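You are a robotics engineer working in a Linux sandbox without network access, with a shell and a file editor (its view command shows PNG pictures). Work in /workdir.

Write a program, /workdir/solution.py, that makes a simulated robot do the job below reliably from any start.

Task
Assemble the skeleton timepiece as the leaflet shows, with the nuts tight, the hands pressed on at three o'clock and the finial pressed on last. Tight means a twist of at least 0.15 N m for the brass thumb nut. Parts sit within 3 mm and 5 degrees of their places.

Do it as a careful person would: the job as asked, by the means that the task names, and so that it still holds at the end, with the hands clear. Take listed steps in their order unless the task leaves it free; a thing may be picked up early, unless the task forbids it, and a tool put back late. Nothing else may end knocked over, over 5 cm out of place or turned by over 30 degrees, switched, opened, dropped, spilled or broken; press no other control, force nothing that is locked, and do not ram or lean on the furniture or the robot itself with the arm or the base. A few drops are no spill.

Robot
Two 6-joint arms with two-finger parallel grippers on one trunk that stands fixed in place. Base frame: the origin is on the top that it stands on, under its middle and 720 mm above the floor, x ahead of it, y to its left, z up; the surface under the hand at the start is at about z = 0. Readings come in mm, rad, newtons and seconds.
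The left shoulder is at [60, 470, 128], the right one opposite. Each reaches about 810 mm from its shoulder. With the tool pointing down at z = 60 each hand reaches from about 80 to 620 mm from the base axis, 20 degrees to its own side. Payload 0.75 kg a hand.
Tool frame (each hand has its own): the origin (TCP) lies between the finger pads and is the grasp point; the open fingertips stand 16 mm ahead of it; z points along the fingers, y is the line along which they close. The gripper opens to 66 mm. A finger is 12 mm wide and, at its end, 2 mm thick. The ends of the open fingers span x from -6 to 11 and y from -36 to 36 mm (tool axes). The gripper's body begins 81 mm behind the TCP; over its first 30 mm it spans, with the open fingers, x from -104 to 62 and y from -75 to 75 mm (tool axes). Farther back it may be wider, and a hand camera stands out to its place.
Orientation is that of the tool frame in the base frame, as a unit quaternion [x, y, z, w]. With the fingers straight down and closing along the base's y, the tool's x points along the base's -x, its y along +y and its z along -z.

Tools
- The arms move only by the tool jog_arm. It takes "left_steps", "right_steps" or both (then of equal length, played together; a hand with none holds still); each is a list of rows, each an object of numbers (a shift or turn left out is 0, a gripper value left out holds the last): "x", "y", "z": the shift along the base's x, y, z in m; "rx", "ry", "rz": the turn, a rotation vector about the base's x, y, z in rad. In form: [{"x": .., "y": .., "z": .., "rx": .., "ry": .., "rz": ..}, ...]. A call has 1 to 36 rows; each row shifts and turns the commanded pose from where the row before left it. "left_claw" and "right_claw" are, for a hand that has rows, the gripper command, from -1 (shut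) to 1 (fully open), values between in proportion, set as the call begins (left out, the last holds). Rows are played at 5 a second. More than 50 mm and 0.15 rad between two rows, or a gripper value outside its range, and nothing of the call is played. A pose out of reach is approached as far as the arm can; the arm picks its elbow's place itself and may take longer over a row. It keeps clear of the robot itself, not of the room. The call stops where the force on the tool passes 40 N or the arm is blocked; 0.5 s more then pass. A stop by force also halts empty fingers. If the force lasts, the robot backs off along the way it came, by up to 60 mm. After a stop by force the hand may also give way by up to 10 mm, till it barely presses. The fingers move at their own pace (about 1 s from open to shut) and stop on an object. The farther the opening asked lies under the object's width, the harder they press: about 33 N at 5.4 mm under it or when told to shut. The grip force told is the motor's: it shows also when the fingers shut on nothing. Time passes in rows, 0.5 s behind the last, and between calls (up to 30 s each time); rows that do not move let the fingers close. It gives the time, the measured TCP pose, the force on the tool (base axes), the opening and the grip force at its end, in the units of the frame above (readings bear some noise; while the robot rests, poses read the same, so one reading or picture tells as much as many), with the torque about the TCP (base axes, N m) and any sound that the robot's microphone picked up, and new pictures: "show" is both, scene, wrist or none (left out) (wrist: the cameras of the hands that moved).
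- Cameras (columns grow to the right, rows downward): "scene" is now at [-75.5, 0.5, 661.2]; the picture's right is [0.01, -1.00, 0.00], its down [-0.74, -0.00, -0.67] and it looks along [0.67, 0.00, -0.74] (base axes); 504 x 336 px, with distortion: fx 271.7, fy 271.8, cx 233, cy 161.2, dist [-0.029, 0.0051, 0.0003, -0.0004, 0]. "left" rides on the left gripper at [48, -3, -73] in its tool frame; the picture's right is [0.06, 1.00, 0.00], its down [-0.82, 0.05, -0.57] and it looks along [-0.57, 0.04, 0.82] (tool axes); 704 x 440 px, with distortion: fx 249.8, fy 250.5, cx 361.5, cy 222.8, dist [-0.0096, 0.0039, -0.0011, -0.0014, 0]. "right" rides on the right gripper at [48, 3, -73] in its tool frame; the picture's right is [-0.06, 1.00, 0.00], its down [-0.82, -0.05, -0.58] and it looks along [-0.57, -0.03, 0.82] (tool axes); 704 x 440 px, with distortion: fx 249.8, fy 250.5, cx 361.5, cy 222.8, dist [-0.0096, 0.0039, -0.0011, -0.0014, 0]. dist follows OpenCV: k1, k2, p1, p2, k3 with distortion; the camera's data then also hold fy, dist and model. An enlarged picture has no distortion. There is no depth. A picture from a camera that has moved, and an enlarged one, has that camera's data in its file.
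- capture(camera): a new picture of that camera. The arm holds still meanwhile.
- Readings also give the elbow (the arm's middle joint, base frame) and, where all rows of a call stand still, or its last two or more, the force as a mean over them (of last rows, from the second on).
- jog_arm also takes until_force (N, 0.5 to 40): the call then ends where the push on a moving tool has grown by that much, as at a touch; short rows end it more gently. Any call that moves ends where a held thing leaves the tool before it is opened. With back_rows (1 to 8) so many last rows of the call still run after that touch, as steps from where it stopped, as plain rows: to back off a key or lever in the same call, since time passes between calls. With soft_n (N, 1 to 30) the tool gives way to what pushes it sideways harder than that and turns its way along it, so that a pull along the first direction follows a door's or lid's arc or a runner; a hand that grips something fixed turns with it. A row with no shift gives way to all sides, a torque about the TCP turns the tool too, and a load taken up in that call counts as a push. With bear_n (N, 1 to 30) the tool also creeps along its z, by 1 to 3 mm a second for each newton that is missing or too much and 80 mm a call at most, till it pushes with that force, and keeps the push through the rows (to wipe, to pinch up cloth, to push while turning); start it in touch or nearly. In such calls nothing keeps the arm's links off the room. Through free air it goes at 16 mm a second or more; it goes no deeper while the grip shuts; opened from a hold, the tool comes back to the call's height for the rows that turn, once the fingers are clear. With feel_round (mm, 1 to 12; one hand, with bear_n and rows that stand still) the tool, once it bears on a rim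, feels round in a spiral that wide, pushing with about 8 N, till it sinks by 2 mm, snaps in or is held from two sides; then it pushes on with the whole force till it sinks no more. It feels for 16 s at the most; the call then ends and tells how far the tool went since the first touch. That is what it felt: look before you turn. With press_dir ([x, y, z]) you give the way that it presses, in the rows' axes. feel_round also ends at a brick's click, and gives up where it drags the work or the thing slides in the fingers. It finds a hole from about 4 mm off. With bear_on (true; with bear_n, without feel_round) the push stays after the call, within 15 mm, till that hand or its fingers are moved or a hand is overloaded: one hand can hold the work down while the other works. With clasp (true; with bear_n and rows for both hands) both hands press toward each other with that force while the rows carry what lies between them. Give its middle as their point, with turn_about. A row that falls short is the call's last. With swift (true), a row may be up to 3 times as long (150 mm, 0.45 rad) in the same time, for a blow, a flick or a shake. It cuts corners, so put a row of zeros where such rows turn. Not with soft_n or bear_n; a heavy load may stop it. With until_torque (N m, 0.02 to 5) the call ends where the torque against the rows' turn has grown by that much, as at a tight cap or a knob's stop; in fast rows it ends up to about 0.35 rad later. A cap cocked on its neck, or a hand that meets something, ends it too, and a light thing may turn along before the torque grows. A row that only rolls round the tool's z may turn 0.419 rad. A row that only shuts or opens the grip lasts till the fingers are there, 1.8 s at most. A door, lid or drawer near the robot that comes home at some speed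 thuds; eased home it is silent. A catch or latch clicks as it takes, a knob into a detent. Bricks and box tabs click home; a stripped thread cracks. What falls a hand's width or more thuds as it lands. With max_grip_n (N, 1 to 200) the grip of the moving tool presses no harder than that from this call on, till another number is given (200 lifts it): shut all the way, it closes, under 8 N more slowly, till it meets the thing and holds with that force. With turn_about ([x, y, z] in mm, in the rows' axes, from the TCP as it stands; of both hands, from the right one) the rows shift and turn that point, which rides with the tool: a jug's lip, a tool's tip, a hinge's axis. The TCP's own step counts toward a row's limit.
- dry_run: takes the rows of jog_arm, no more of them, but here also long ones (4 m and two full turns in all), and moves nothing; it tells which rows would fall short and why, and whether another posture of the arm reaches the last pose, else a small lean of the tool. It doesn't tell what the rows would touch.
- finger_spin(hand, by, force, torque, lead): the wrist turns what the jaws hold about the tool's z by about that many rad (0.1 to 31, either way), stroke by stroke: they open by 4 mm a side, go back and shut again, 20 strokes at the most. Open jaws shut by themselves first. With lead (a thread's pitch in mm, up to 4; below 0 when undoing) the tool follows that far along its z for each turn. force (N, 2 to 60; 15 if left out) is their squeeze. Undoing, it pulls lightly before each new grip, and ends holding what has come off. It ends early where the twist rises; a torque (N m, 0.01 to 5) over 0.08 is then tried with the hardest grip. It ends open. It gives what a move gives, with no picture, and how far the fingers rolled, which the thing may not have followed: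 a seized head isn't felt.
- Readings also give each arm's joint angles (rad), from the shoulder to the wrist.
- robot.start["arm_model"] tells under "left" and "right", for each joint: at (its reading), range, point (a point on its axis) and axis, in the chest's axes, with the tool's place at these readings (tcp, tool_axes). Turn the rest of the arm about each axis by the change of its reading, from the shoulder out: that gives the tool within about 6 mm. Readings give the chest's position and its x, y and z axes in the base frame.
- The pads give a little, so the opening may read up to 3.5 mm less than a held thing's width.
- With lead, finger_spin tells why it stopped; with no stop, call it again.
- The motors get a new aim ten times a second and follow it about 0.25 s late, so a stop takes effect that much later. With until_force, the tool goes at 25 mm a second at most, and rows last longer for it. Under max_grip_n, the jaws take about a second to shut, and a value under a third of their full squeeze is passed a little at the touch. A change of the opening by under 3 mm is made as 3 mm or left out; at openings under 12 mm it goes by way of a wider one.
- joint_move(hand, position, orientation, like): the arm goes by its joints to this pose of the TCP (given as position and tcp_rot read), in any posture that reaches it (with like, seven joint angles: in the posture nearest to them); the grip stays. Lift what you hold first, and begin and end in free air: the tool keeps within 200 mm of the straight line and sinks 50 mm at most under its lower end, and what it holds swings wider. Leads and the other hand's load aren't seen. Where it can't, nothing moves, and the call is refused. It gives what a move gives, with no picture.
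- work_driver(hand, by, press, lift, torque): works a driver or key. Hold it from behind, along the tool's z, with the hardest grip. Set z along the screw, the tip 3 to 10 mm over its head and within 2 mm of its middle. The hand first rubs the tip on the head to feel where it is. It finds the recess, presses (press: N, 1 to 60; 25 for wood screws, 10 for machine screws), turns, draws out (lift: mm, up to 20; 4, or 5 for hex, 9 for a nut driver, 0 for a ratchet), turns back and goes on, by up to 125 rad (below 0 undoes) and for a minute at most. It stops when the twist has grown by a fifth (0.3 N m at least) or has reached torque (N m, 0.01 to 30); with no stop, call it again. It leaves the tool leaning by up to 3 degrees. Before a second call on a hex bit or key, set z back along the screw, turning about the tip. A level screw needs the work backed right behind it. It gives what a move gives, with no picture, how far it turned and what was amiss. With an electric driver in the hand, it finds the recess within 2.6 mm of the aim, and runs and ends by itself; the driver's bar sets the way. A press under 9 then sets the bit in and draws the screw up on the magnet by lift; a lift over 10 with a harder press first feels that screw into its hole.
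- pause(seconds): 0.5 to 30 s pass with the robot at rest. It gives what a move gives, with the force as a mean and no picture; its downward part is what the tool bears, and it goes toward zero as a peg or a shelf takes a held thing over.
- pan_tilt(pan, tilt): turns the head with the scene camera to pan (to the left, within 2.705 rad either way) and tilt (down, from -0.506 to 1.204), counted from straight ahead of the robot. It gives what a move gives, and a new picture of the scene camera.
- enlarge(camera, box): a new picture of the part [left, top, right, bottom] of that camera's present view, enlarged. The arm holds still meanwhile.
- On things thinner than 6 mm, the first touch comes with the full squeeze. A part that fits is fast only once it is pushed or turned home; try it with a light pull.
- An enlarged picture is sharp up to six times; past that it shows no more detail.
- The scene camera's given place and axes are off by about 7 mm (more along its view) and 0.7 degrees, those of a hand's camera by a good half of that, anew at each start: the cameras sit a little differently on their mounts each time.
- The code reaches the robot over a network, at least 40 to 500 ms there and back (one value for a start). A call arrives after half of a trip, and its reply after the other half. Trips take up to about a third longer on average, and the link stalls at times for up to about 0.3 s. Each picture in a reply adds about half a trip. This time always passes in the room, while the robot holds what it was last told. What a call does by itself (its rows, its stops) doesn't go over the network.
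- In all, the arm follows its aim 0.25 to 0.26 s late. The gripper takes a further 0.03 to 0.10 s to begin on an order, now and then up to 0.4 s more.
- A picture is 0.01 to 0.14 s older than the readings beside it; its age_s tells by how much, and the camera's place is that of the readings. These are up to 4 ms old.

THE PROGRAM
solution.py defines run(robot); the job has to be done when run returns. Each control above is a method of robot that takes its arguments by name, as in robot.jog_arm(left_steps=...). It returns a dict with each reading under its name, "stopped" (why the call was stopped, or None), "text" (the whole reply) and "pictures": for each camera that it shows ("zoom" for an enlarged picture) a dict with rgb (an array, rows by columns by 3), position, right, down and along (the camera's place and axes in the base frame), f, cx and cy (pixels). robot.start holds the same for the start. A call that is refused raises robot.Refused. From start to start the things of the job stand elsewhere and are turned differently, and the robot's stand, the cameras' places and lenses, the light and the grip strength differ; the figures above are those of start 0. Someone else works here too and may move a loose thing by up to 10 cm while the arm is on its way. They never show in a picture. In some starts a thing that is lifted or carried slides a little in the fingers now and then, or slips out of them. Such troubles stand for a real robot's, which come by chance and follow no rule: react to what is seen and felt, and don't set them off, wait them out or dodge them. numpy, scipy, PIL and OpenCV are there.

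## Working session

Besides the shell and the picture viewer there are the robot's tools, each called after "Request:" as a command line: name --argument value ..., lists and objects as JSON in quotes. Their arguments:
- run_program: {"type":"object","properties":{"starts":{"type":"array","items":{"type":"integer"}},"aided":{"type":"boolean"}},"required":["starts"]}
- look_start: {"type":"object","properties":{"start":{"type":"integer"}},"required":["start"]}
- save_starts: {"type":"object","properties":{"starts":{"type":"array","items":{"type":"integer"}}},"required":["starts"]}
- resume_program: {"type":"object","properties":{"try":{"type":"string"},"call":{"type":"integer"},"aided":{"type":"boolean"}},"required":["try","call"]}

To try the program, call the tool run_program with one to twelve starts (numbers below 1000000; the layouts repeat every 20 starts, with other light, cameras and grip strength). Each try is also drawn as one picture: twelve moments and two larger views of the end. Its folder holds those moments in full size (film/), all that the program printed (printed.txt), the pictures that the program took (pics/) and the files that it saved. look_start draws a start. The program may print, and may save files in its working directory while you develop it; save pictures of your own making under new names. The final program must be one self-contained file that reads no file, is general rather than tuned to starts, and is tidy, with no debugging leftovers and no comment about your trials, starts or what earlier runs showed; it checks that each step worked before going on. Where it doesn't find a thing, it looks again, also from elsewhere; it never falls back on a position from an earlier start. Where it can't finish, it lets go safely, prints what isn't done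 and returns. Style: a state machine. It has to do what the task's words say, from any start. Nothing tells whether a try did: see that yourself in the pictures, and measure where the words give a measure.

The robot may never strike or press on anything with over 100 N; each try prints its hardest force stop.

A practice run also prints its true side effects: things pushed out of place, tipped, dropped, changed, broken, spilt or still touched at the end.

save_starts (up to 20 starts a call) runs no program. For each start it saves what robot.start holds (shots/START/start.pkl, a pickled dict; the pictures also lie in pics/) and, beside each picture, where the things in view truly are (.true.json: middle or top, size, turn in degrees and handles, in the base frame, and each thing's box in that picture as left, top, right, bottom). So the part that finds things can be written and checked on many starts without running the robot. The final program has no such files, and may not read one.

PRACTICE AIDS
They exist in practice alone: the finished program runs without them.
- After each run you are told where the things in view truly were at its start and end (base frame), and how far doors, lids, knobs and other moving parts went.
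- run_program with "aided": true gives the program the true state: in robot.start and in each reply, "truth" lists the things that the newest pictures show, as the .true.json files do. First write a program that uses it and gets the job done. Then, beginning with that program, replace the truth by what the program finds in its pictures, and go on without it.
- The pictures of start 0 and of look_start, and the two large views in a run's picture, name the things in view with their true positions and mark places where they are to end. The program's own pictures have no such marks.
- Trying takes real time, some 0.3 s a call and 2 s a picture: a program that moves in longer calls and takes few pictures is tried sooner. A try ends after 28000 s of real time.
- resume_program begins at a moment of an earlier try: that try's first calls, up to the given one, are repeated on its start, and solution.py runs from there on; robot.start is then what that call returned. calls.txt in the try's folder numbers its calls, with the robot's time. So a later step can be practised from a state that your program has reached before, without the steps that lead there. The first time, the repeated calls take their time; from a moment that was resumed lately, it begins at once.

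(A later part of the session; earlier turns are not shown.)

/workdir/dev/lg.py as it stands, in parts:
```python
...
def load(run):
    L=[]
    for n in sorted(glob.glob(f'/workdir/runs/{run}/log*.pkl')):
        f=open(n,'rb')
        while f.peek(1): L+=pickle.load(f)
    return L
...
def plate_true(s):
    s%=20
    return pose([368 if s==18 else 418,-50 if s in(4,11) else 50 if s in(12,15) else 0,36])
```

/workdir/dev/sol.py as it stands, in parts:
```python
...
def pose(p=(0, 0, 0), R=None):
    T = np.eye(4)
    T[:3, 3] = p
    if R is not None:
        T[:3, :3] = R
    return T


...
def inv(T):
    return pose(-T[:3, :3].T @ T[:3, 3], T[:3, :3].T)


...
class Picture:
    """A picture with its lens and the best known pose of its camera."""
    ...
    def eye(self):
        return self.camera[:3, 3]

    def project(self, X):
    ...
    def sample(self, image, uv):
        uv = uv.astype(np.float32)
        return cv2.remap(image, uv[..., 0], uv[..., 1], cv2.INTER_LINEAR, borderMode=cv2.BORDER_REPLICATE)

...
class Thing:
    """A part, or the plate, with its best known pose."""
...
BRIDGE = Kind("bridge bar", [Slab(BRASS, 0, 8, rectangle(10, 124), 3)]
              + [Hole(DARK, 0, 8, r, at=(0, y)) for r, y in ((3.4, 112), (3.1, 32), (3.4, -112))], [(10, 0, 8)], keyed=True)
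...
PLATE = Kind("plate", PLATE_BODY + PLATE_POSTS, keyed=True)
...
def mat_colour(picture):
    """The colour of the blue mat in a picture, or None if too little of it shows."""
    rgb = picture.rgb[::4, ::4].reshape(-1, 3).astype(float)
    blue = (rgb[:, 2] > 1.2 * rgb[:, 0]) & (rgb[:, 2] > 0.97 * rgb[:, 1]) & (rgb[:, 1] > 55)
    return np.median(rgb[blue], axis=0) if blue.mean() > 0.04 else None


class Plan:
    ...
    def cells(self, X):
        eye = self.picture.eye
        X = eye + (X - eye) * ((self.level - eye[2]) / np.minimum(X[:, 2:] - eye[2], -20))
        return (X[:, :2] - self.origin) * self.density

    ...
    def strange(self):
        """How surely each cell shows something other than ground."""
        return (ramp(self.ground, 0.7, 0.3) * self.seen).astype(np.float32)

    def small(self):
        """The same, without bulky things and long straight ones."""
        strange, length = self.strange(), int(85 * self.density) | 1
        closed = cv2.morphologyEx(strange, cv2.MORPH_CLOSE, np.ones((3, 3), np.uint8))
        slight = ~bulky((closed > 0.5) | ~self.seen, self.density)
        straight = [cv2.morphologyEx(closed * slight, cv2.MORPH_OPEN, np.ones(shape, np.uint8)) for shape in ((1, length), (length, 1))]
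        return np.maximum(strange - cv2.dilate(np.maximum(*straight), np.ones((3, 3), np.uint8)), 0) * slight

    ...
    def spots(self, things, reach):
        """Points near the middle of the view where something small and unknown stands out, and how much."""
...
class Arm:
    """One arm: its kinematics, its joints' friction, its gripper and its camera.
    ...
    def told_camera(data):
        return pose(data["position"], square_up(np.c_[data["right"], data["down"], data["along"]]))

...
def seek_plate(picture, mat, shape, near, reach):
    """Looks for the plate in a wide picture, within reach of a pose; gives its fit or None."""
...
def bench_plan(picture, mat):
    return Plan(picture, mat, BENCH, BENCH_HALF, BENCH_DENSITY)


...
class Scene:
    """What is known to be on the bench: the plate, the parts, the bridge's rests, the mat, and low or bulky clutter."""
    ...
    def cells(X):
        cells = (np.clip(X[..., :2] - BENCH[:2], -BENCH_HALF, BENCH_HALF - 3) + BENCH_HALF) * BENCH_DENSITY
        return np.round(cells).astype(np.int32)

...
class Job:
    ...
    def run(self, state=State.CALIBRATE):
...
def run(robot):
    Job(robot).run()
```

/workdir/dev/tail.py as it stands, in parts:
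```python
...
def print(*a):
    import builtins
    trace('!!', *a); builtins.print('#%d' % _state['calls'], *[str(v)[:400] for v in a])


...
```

View /workdir/runs/051_start209/film.png

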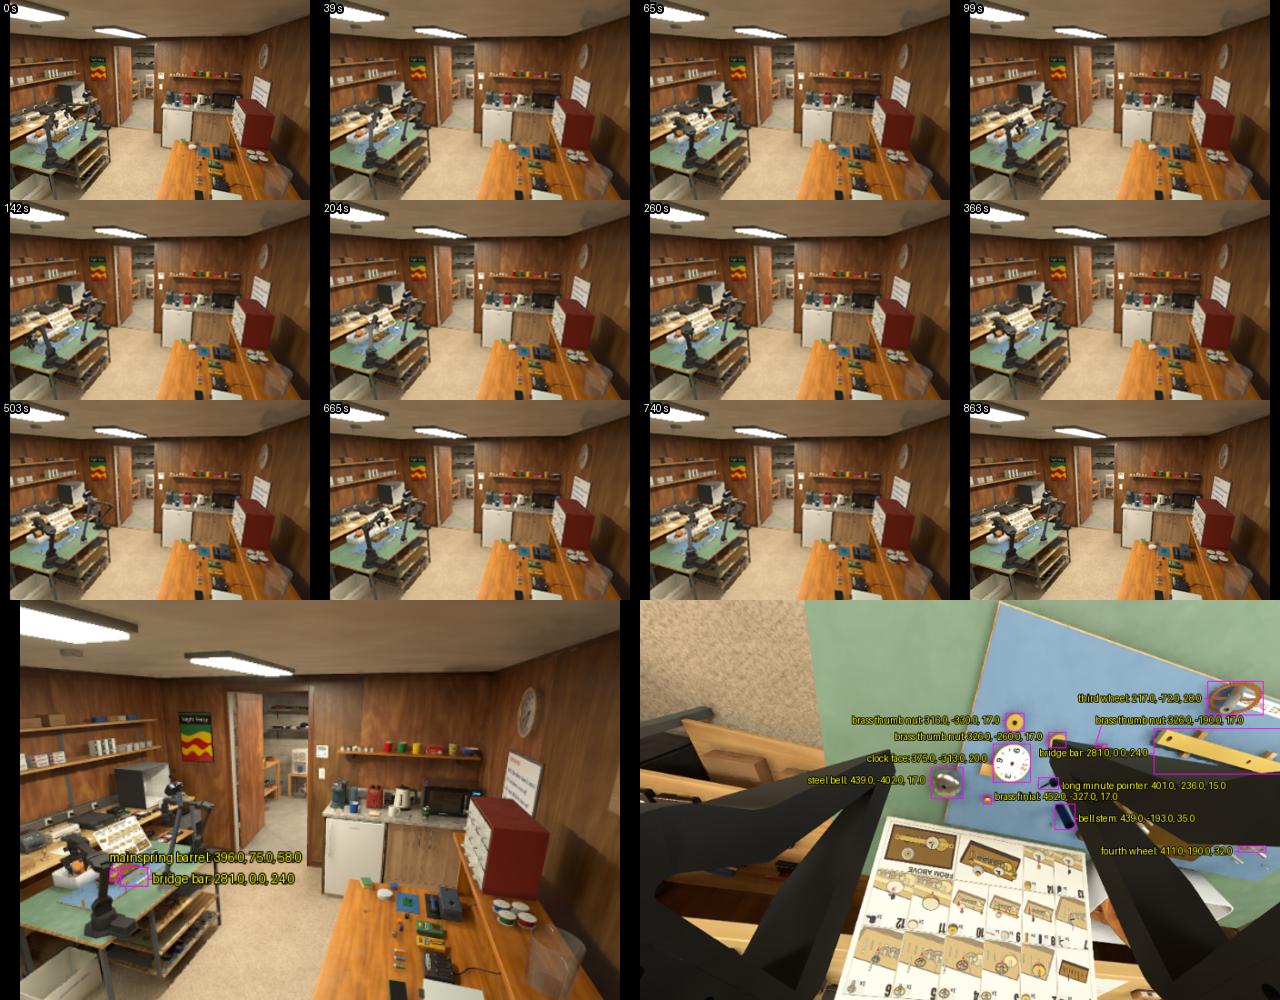

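```bash
cd /workdir; python - <<'EOF'
import cv2,numpy as np,glob
ims=[]
for s in range(200,209):
    f=sorted(glob.glob(f'runs/051_start{s}/pics/*zoom.png'),key=lambda f:int(f.split('/')[-1].split('_')[0]))[-1]
    im=cv2.resize(cv2.imread(f),(640,400)); cv2.putText(im,f'{s} '+f.split('/')[-1],(3,22),0,.7,(0,255,255),2); ims.append(im)
cv2.imwrite('view/ends.png',np.vstack([np.hstack(ims[i:i+3]) for i in (0,3,6)]))
ims=[]
for s in range(200,209):
    im=cv2.imread(f'runs/051_start{s}/film.png')[600:,640:]; cv2.putText(im,f'{s}',(3,22),0,.7,(0,255,255),2); ims.append(im)
cv2.imwrite('view/ends2.png',np.vstack([np.hstack(ims[i:i+3]) for i in (0,3,6)]))
EOF
```

```text
(no output)
```

View /workdir/view/ends.png

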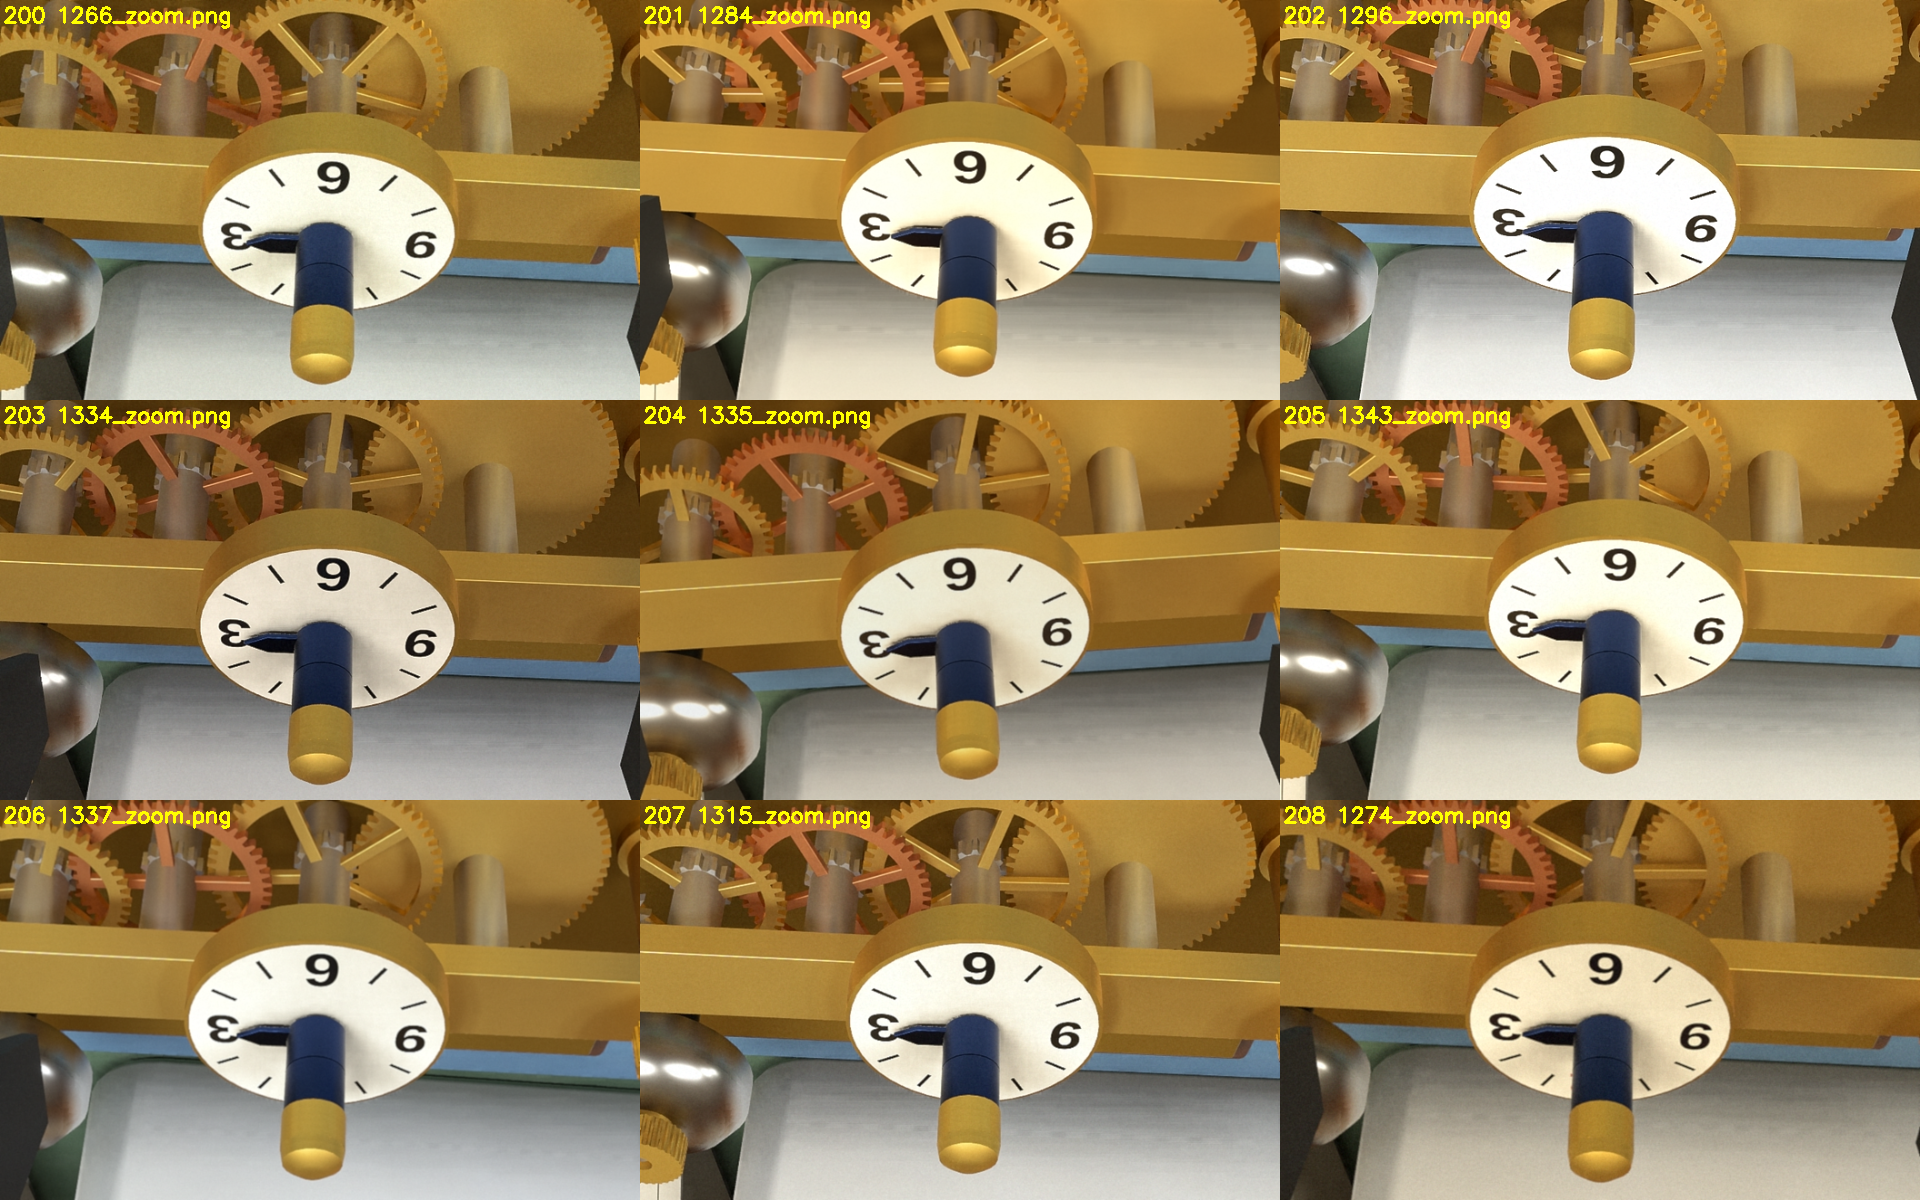

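View /workdir/view/ends2.png

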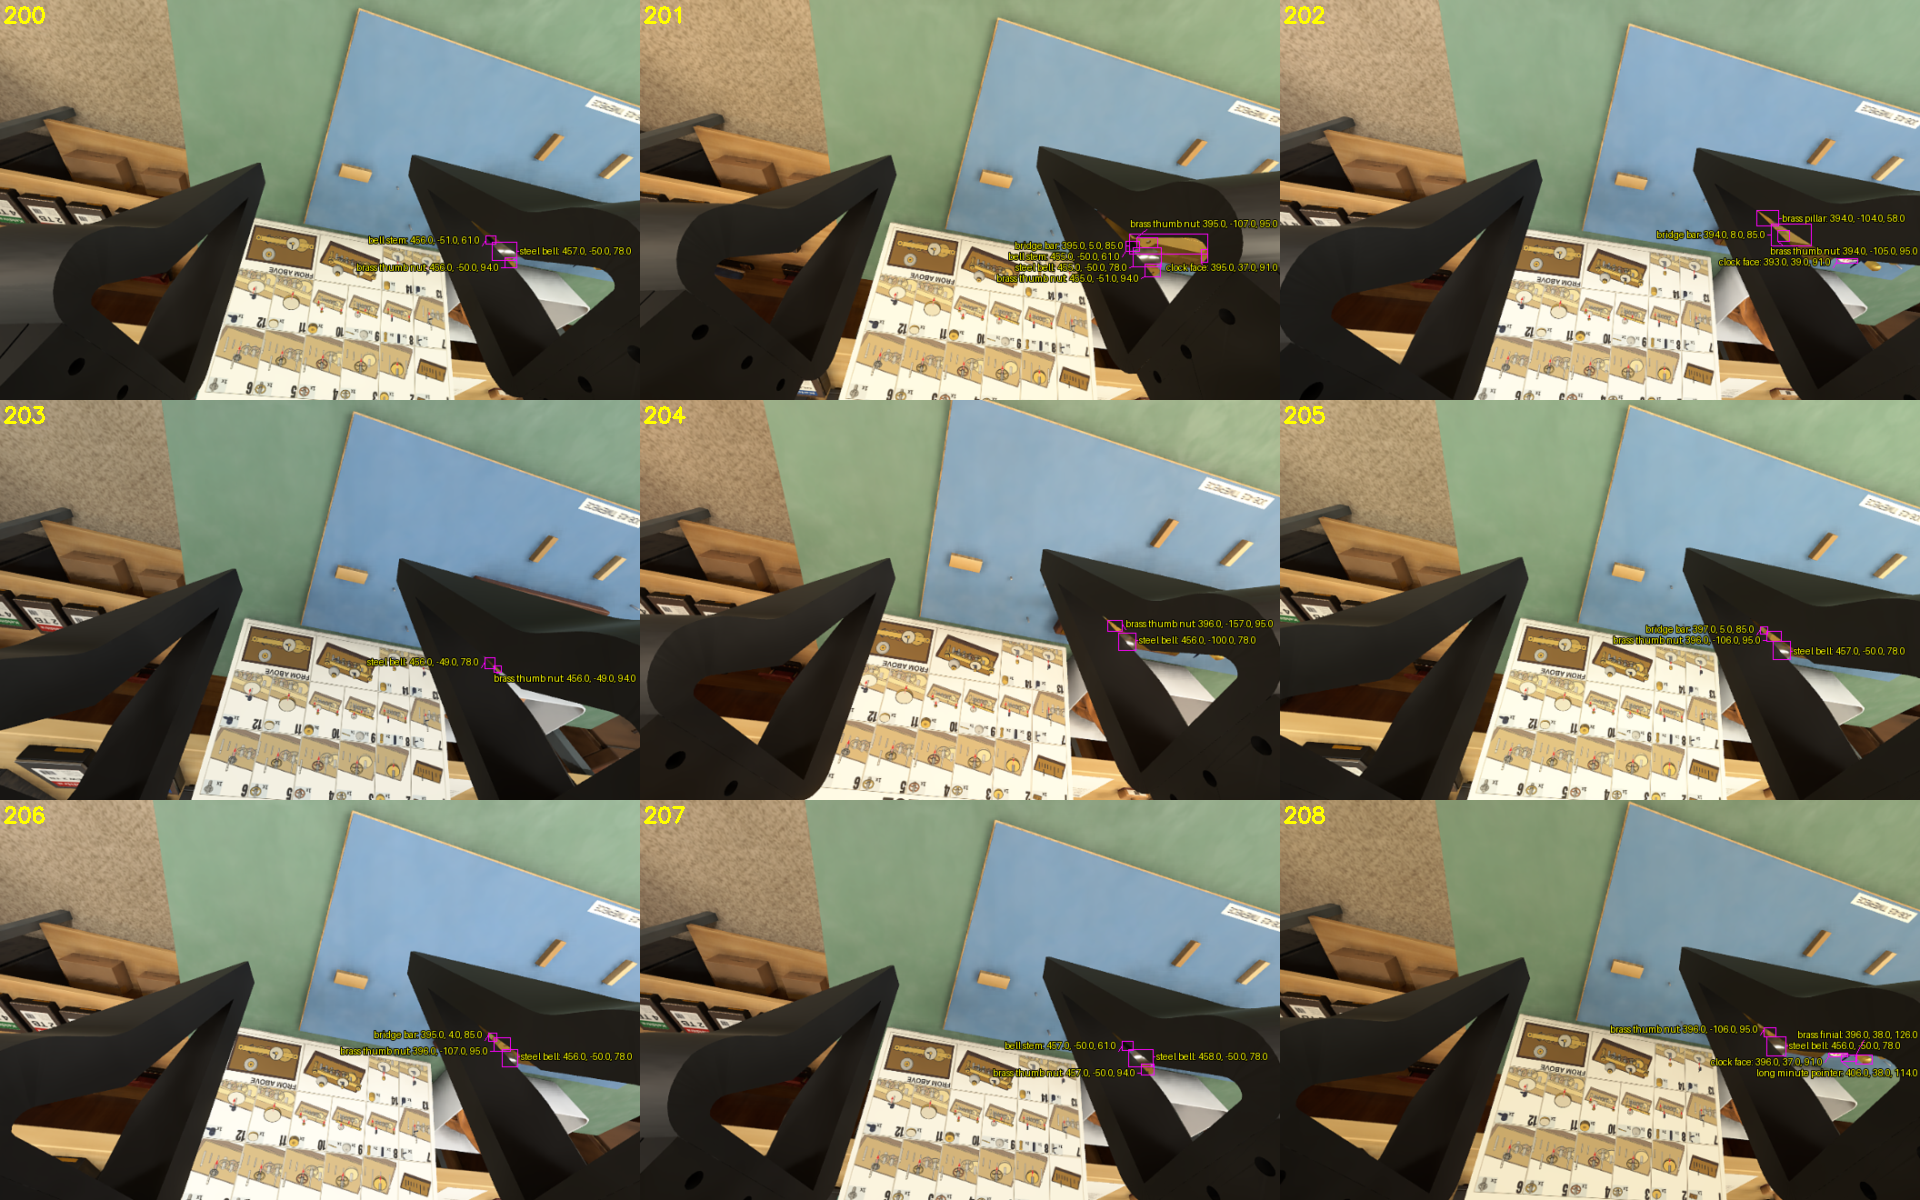

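```bash
cd /workdir; ls runs/051_start202/pics/*zoom.png | sed 's/.*\///' | sort -n | tail -22 | tr '\n' ' '; echo; ls runs/051_start209/pics/*.png | sed 's/.*\///' | sort -n | awk -F_ '$1>190' | sed 's/.png//' | tr '\n' ' '; cat runs/051_start209/pics/007_zoom.json | head -40; sed -n '195,200p' runs/051_start209/calls.txt
```

```text
1232_zoom.png 1234_zoom.png 1236_zoom.png 1238_zoom.png 1240_zoom.png 1241_zoom.png 1243_zoom.png 1244_zoom.png 1251_zoom.png 1256_zoom.png 1258_zoom.png 1263_zoom.png 1266_zoom.png 1268_zoom.png 1270_zoom.png 1272_zoom.png 1274_zoom.png 1276_zoom.png 1278_zoom.png 1281_zoom.png 1291_zoom.png 1296_zoom.png 
192_zoom 196_zoom 201_zoom 206_left 208_zoom 211_zoom 214_zoom 216_zoom 229_left 232_zoom 234_zoom 238_zoom 240_zoom 251_zoom 254_zoom 264_right 266_right 268_right 271_left 274_zoom 276_zoom 278_zoom 281_zoom 284_zoom 287_left 290_right 292_right 294_right 296_left 299_right 303_left 305_left 307_left 310_right 312_right 314_right 318_left 320_zoom 322_zoom 324_zoom 326_zoom 329_zoom 333_zoom 335_left 337_zoom 340_right 342_right 344_right 348_left 351_right 354_left 356_left 358_left 360_left 361_zoom 363_left 366_left 368_left 370_left 372_left 375_zoom 378_zoom 380_zoom 382_zoom 385_zoom 388_zoom 391_zoom 394_right 396_right 398_right 400_right 402_right 405_right 407_zoom 409_zoom 412_right 414_right 416_right 419_left 421_zoom 423_zoom 425_zoom 428_zoom 432_zoom 434_left 437_right 439_right 441_right 444_left 446_zoom 449_right 453_left 455_left 457_left 460_right 462_right 464_right 467_left 469_zoom 471_zoom 473_zoom 476_zoom 480_zoom 482_left 485_right 487_right 489_right 491_left 494_right 497_left 499_left 501_left 504_left 505_zoom 507_left 509_left 511_left 513_left 515_left 517_zoom 519_zoom 521_zoom 524_zoom 527_zoom 529_zoom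 533_right 535_right 537_right 539_right 541_right 543_right 545_right 547_right 549_right 552_left 554_zoom 556_zoom 559_zoom 561_zoom 564_zoom 567_zoom 569_left 571_zoom 574_right 576_right 578_right 581_left 585_right 588_left 590_left 592_left 595_right 597_right 599_right 602_left 604_zoom 606_zoom 608_zoom 611_zoom 615_zoom 617_left 620_right 622_right 624_right 627_left 630_right 633_left 635_left 637_left {"position": [231.1, 413.1, 330.1], "right": [0.2453, 0.9695, 0.0043], "down": [0.7989, -0.2048, 0.5654], "along": [0.549, -0.1353, -0.8248], "f": 889.5, "cx": 354.7, "cy": 358.6, "age_s": 0.018}195 255.4 s jog_arm
196 256.4 s joint_move
197 258.6 s jog_arm
198 258.8 s capture
199 260.4 s jog_arm
200 260.7 s enlarge
```

```bash
cd /workdir; python - <<'EOF'
import cv2,numpy as np,glob
def sh(run,names,out,cols=4,w=480):
    ims=[]
    for n in names:
        im=cv2.resize(cv2.imread(f'runs/{run}/pics/{n}.png'),(w,int(w*.625)),interpolation=cv2.INTER_AREA); cv2.putText(im,n,(3,22),0,.7,(0,255,255),2); ims.append(im)
    while len(ims)%cols: ims.append(ims[0]*0)
    cv2.imwrite(out,np.vstack([np.hstack(ims[i:i+cols]) for i in range(0,len(ims),cols)]))
sh('051_start209','201_zoom 206_left 208_zoom 211_zoom 214_zoom 216_zoom 229_left 232_zoom 234_zoom 238_zoom 240_zoom 251_zoom 254_zoom 264_right 266_right 268_right 271_left 274_zoom 276_zoom 278_zoom'.split(),'view/a.png')
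sh('051_start202','1244_zoom 1263_zoom 1281_zoom 1291_zoom'.split(),'view/b.png',2,704)
EOF
```

```text
(no output)
```

View /workdir/view/a.png

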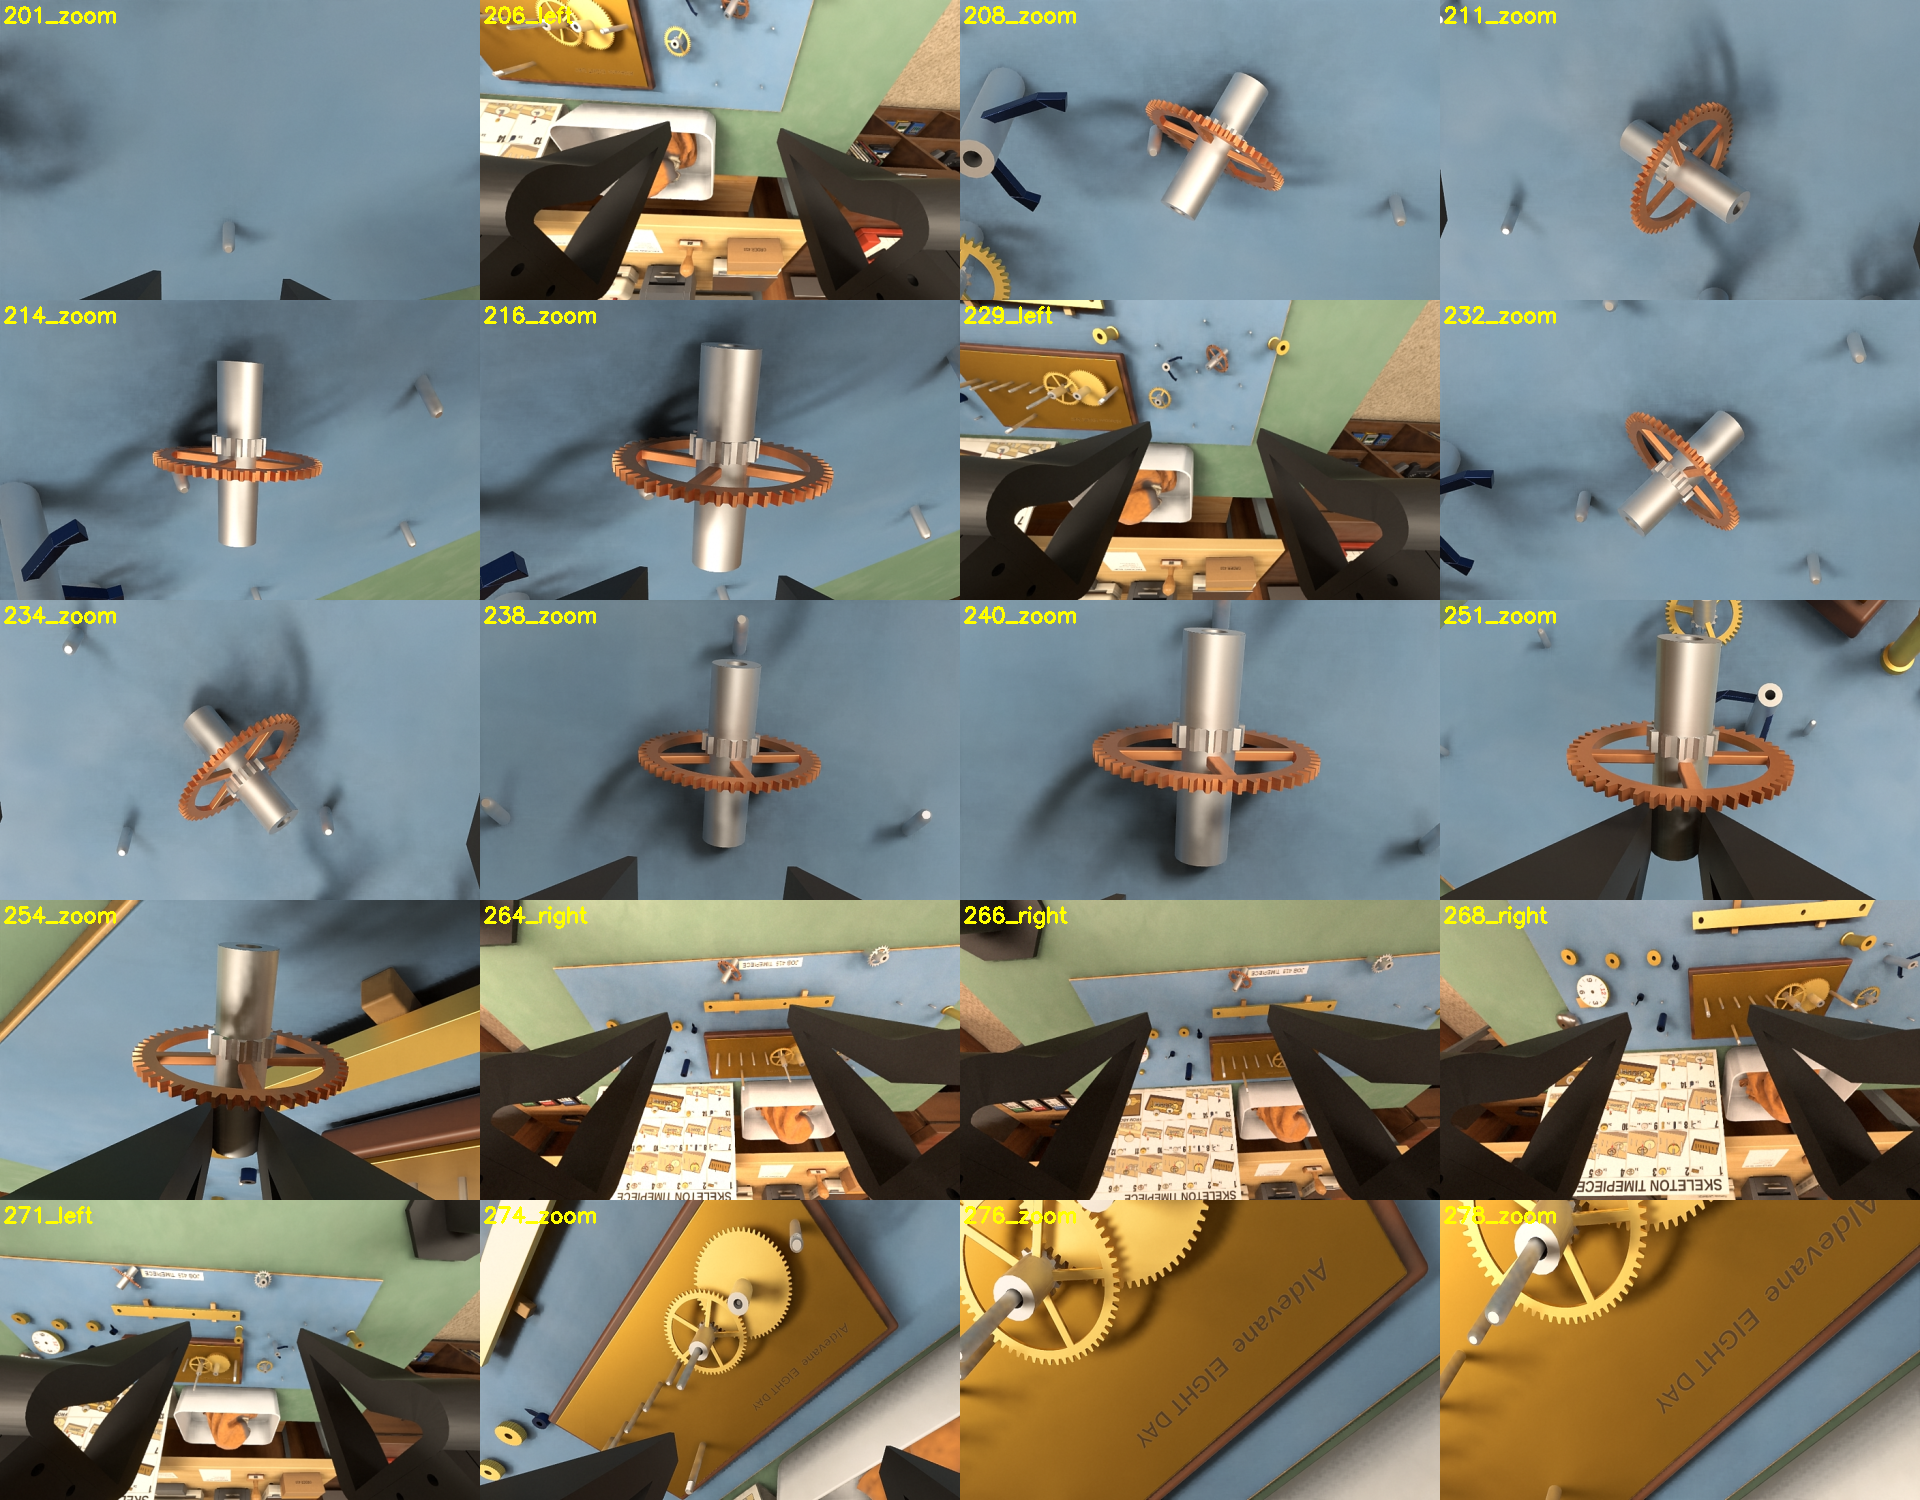

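View /workdir/view/b.png

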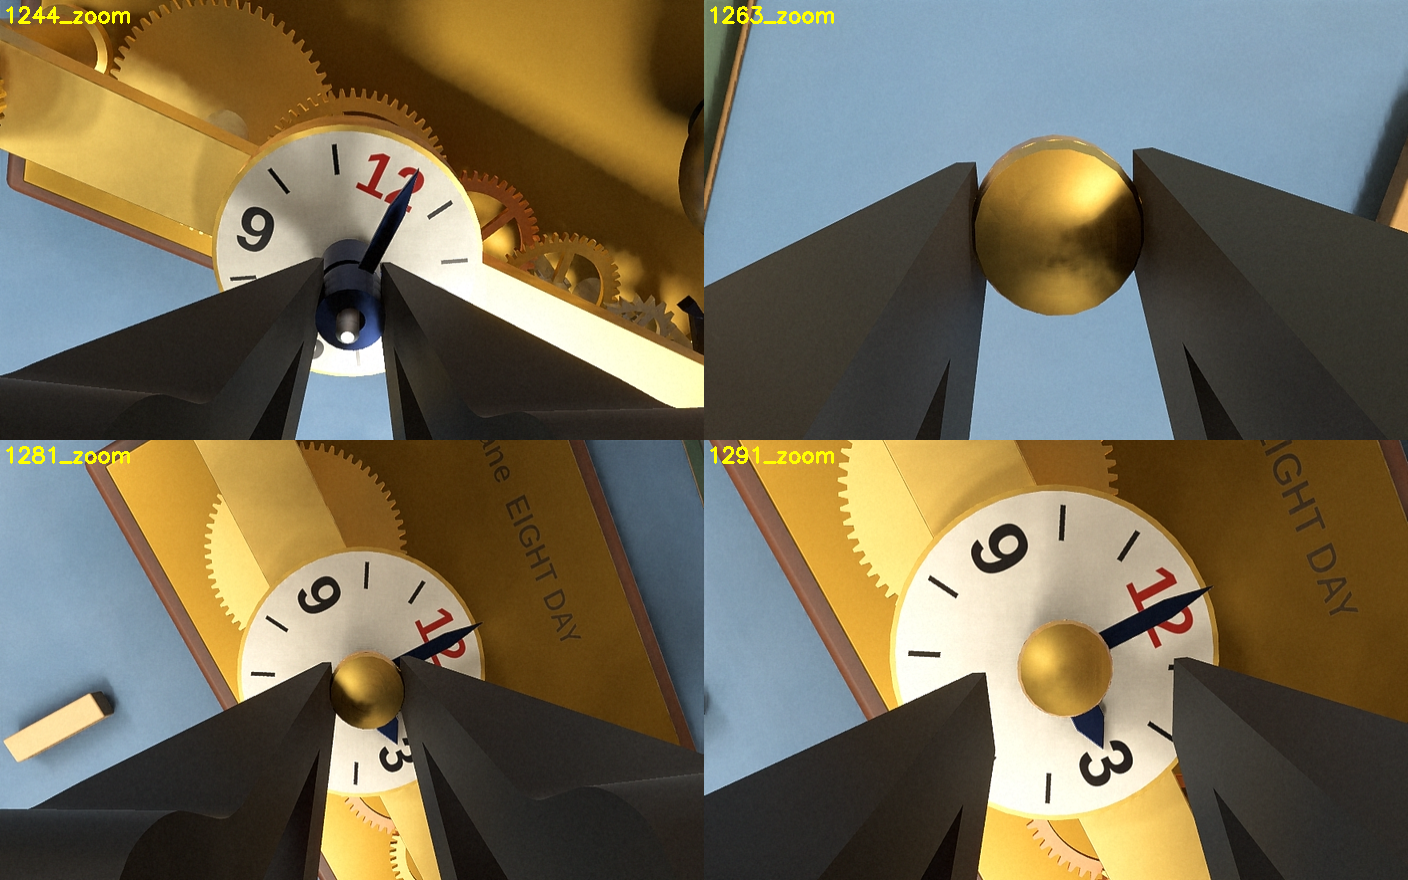

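```bash
cd /workdir; cat > /tmp/f209.py <<'EOF'
from lg import *
import json
def getpic(run,n,true=None):
    d=json.load(open(f'/workdir/runs/{run}/pics/{n}.json')); d['rgb']=cv2.imread(f'/workdir/runs/{run}/pics/{n}.png')[:,:,::-1].copy()
    p=Picture(d,Arm.told_camera(d)); mat=mat_colour(p)
    P=plate_true(int(run.split('start')[1]))
    f=seek_plate(p,mat,PLATE.solids,P,80) if mat is not None else None
    if f is not None: p.camera=P@inv(f.T)@p.camera
    return p,mat,f,P
if __name__=='__main__':
  ims=[]
  for n in '264_right 271_left 290_right 340_right 394_right 437_right'.split():
    p,mat,f,P=getpic('051_start209',n); print(n,None if f is None else round(f.support,2),p.eye.round(),round(np.linalg.norm(p.eye-[217,-72,28])))
    plan=bench_plan(p,mat); things=[Thing(PLATE,P),Thing(BRIDGE,pose([281,0,20]))]
    print('   ',[(np.round(s[:2]).tolist(),round(w,2)) for s,w in islice(plan.spots(things,385),40) if s[0]<260 and abs(s[1])<150])
    c=Scene.cells(np.array([217,-72,0.])); sl=(slice(c[1]-60,c[1]+130),slice(c[0]-50,c[0]+70))
    rgb=p.sample(p.rgb,p.project(plan.points))[:,:,::-1]
    g=lambda a:np.dstack([(a*255).astype(np.uint8)]*3)
    ims.append(np.vstack([np.rot90(a[sl]) for a in (rgb,g(plan.strange()),g(plan.small()))]))
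  cv2.imwrite('/workdir/view/a.png',cv2.resize(np.hstack(ims),None,fx=1.6,fy=1.6))
EOF
cd dev; PYTHONPATH=.:$PYTHONPATH python /tmp/f209.py
```

```text
264_right None [125. -64. 333.] 319Traceback (most recent call last):
  File "/tmp/f209.py", line 14, in <module>
    plan=bench_plan(p,mat); things=[Thing(PLATE,P),Thing(BRIDGE,pose([281,0,20]))]
  File "/workdir/dev/sol.py", line 1446, in bench_plan
    return Plan(picture, mat, BENCH, BENCH_HALF, BENCH_DENSITY)
  File "/workdir/dev/sol.py", line 669, in __init__
    r, g, b = np.moveaxis(np.log((rgb + 6) / np.float32(mat + 6)), 2, 0)
                                                        ~~~~^~~
TypeError: unsupported operand type(s) for +: 'NoneType' and 'int'
```

View /workdir/view/a.png

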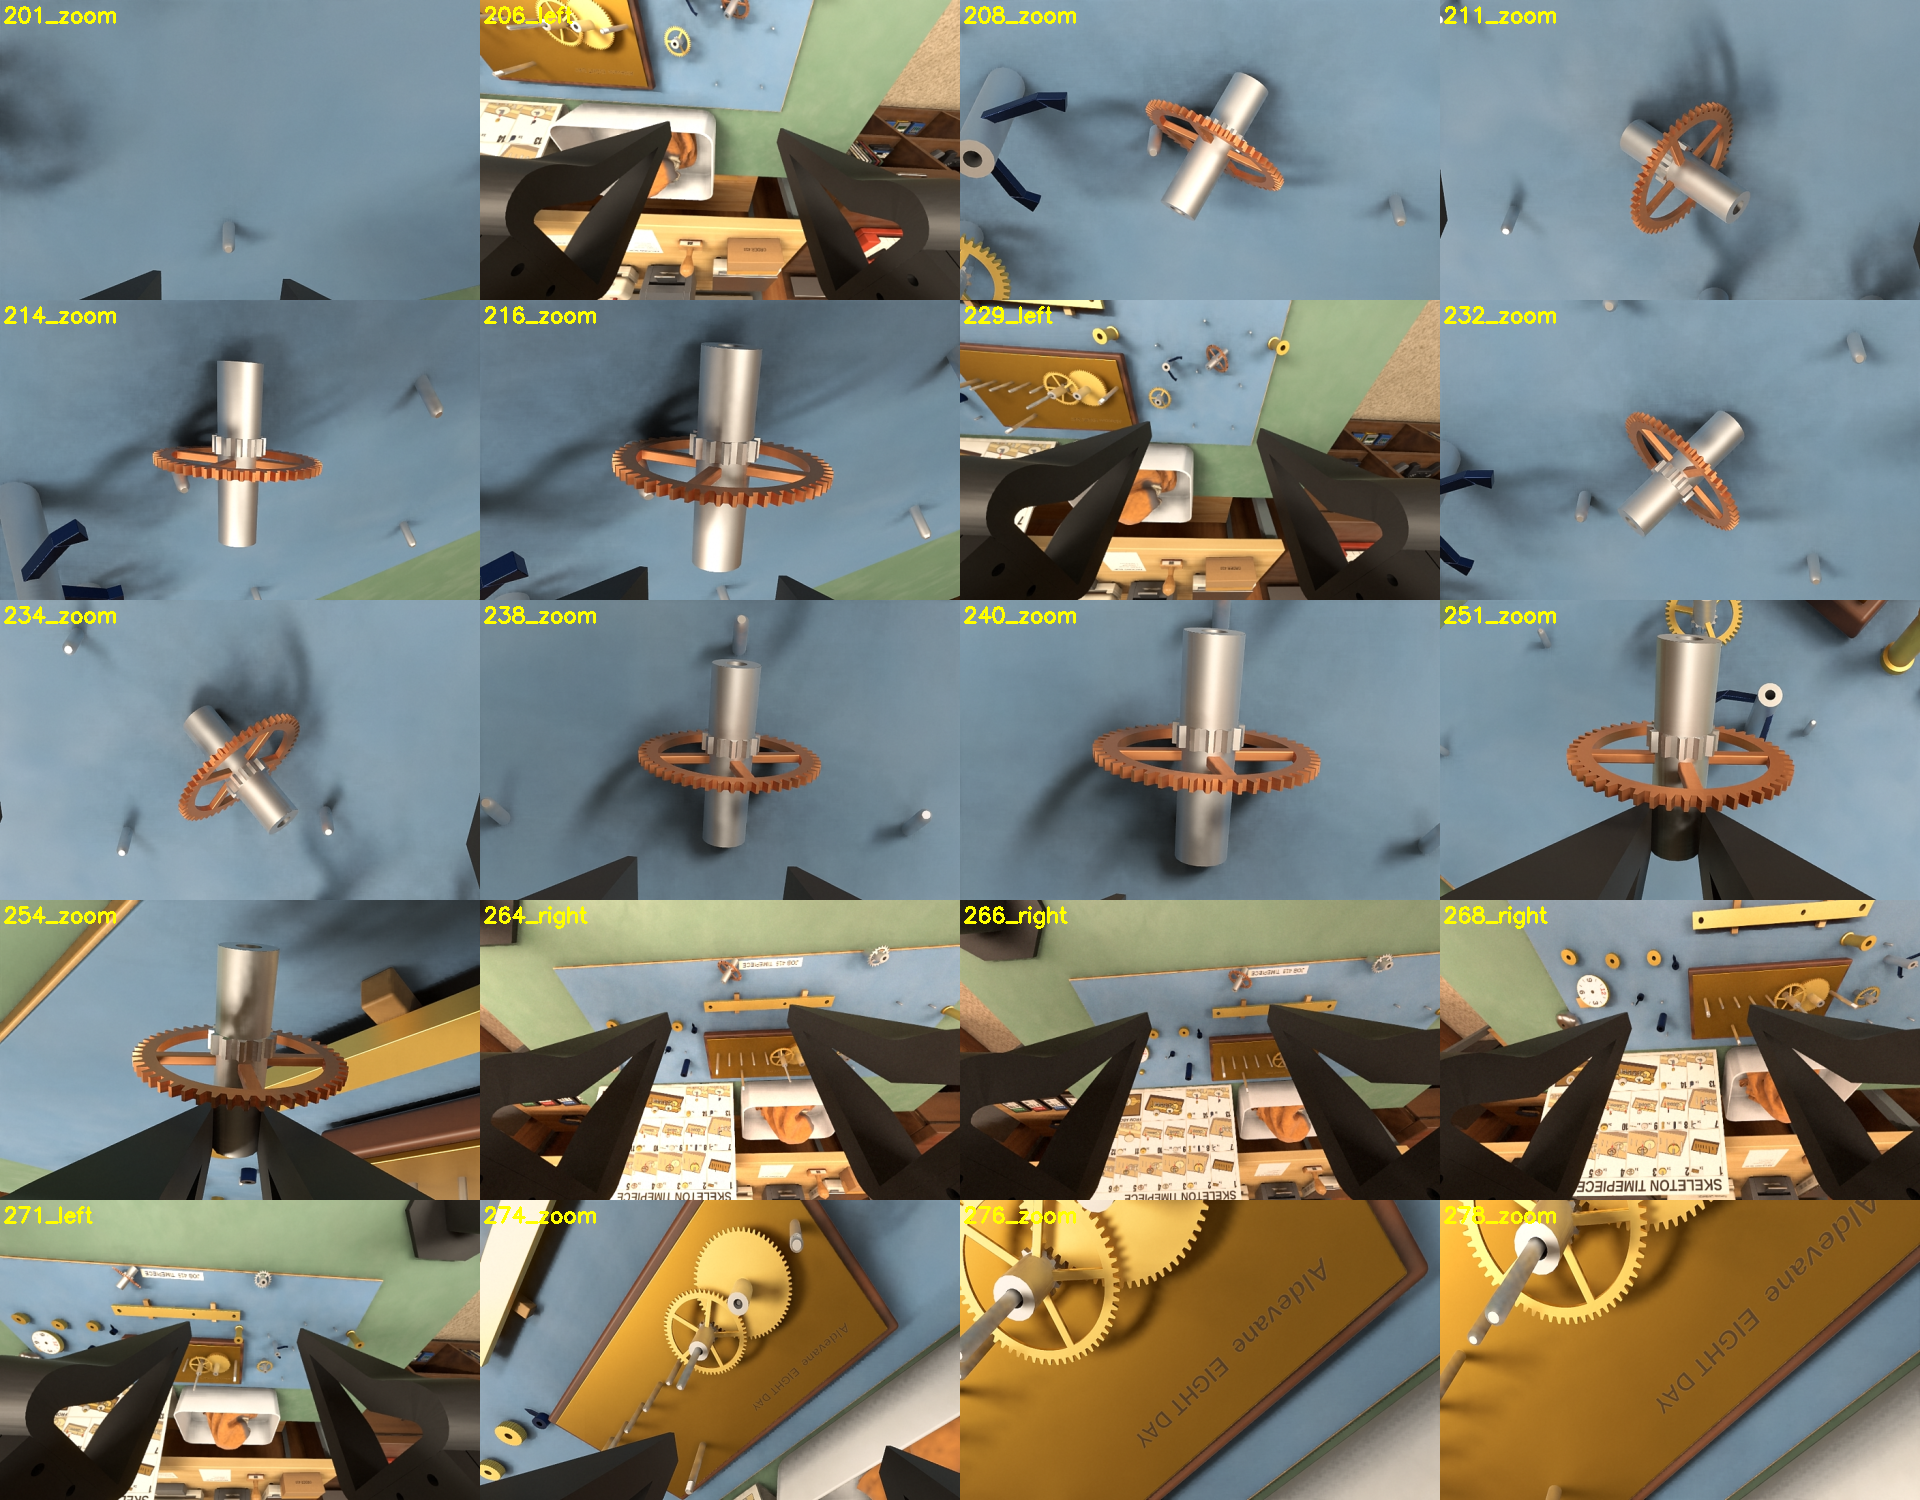

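```bash
cd /workdir; cat > /tmp/f209.py <<'EOF'
from lg import *
import json
def wide(run):
    mats={'left':np.array([85.,120,150]),'right':np.array([85.,120,150])}; out={}
    for f in sorted(glob.glob(f'/workdir/runs/{run}/pics/*_left.png')+glob.glob(f'/workdir/runs/{run}/pics/*_right.png'),key=lambda f:int(f.split('/')[-1].split('_')[0])):
        n=f.split('/')[-1][:-4]; side=n.split('_')[1]
        if n.startswith('000'): continue
        d=json.load(open(f[:-3]+'json')); d['rgb']=cv2.imread(f)[:,:,::-1].copy(); p=Picture(d,Arm.told_camera(d)); m=mat_colour(p)
        mats[side]=mats[side] if m is None else m; out[n]=(p,mats[side],m is None)
    return out
def correct(p,mat,P):
    f=seek_plate(p,mat,PLATE.solids,P,80)
    if f is not None: p.camera=P@inv(f.T)@p.camera
    return f
if __name__=='__main__':
  ims=[]; W=wide('051_start209'); P=plate_true(9)
  print('stale',[n for n in W if W[n][2]])
  for n in '264_right 271_left 290_right 340_right 394_right 437_right'.split():
    p,mat,st=W[n]; f=correct(p,mat,P); print(n,mat,st,None if f is None else round(f.support,2),p.eye.round(),round(np.linalg.norm(p.eye-[217,-72,28])))
    plan=bench_plan(p,mat); things=[Thing(PLATE,P),Thing(BRIDGE,pose([281,0,20]))]
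    print('   ',[(np.round(s[:2]).tolist(),round(w,2)) for s,w in islice(plan.spots(things,385),40) if s[0]<260 and abs(s[1])<150])
    c=Scene.cells(np.array([217,-72,0.])); sl=(slice(c[1]-60,c[1]+130),slice(c[0]-50,c[0]+70))
    rgb=p.sample(p.rgb,p.project(plan.points))[:,:,::-1]
    g=lambda a:np.dstack([(a*255).astype(np.uint8)]*3)
    ims.append(np.vstack([np.rot90(a[sl]) for a in (rgb,g(plan.strange()),g(plan.small()))]))
  cv2.imwrite('/workdir/view/c.png',cv2.resize(np.hstack(ims),None,fx=1.6,fy=1.6))
EOF
cd dev; PYTHONPATH=.:$PYTHONPATH python /tmp/f209.py
```

```text
stale ['045_right', '048_right', '052_right', '055_right', '059_right', '062_right', '108_right', '111_right', '113_right', '115_right', '118_right', '120_right', '264_right', '266_right', '268_right', '290_right', '292_right', '294_right', '299_right', '310_right', '312_right', '314_right', '340_right', '342_right', '344_right', '351_right', '394_right', '396_right', '398_right', '400_right', '402_right', '405_right', '412_right', '414_right', '416_right', '437_right', '439_right', '441_right', '449_right', '460_right', '462_right', '464_right', '485_right', '487_right', '489_right', '494_right', '533_right', '535_right', '537_right', '539_right', '541_right', '543_right', '545_right', '547_right', '549_right', '574_right', '576_right', '578_right', '585_right', '595_right', '597_right', '599_right', '620_right', '622_right', '624_right', '630_right']
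264_right [ 85. 120. 150.] True 0.67 [131. -71. 335.] 319
    []
271_left [141. 167. 183.] False None [116. 129. 332.] 378
    []
290_right [ 85. 120. 150.] True 0.85 [ 385. -128.  320.] 341
    []
340_right [ 85. 120. 150.] True None [ 415. -212.  322.] 382
    []
394_right [ 85. 120. 150.] True 0.8 [ 120. -168.  329.] 330
    []
437_right [ 85. 120. 150.] True None [361. -70. 308.] 315
    []
```

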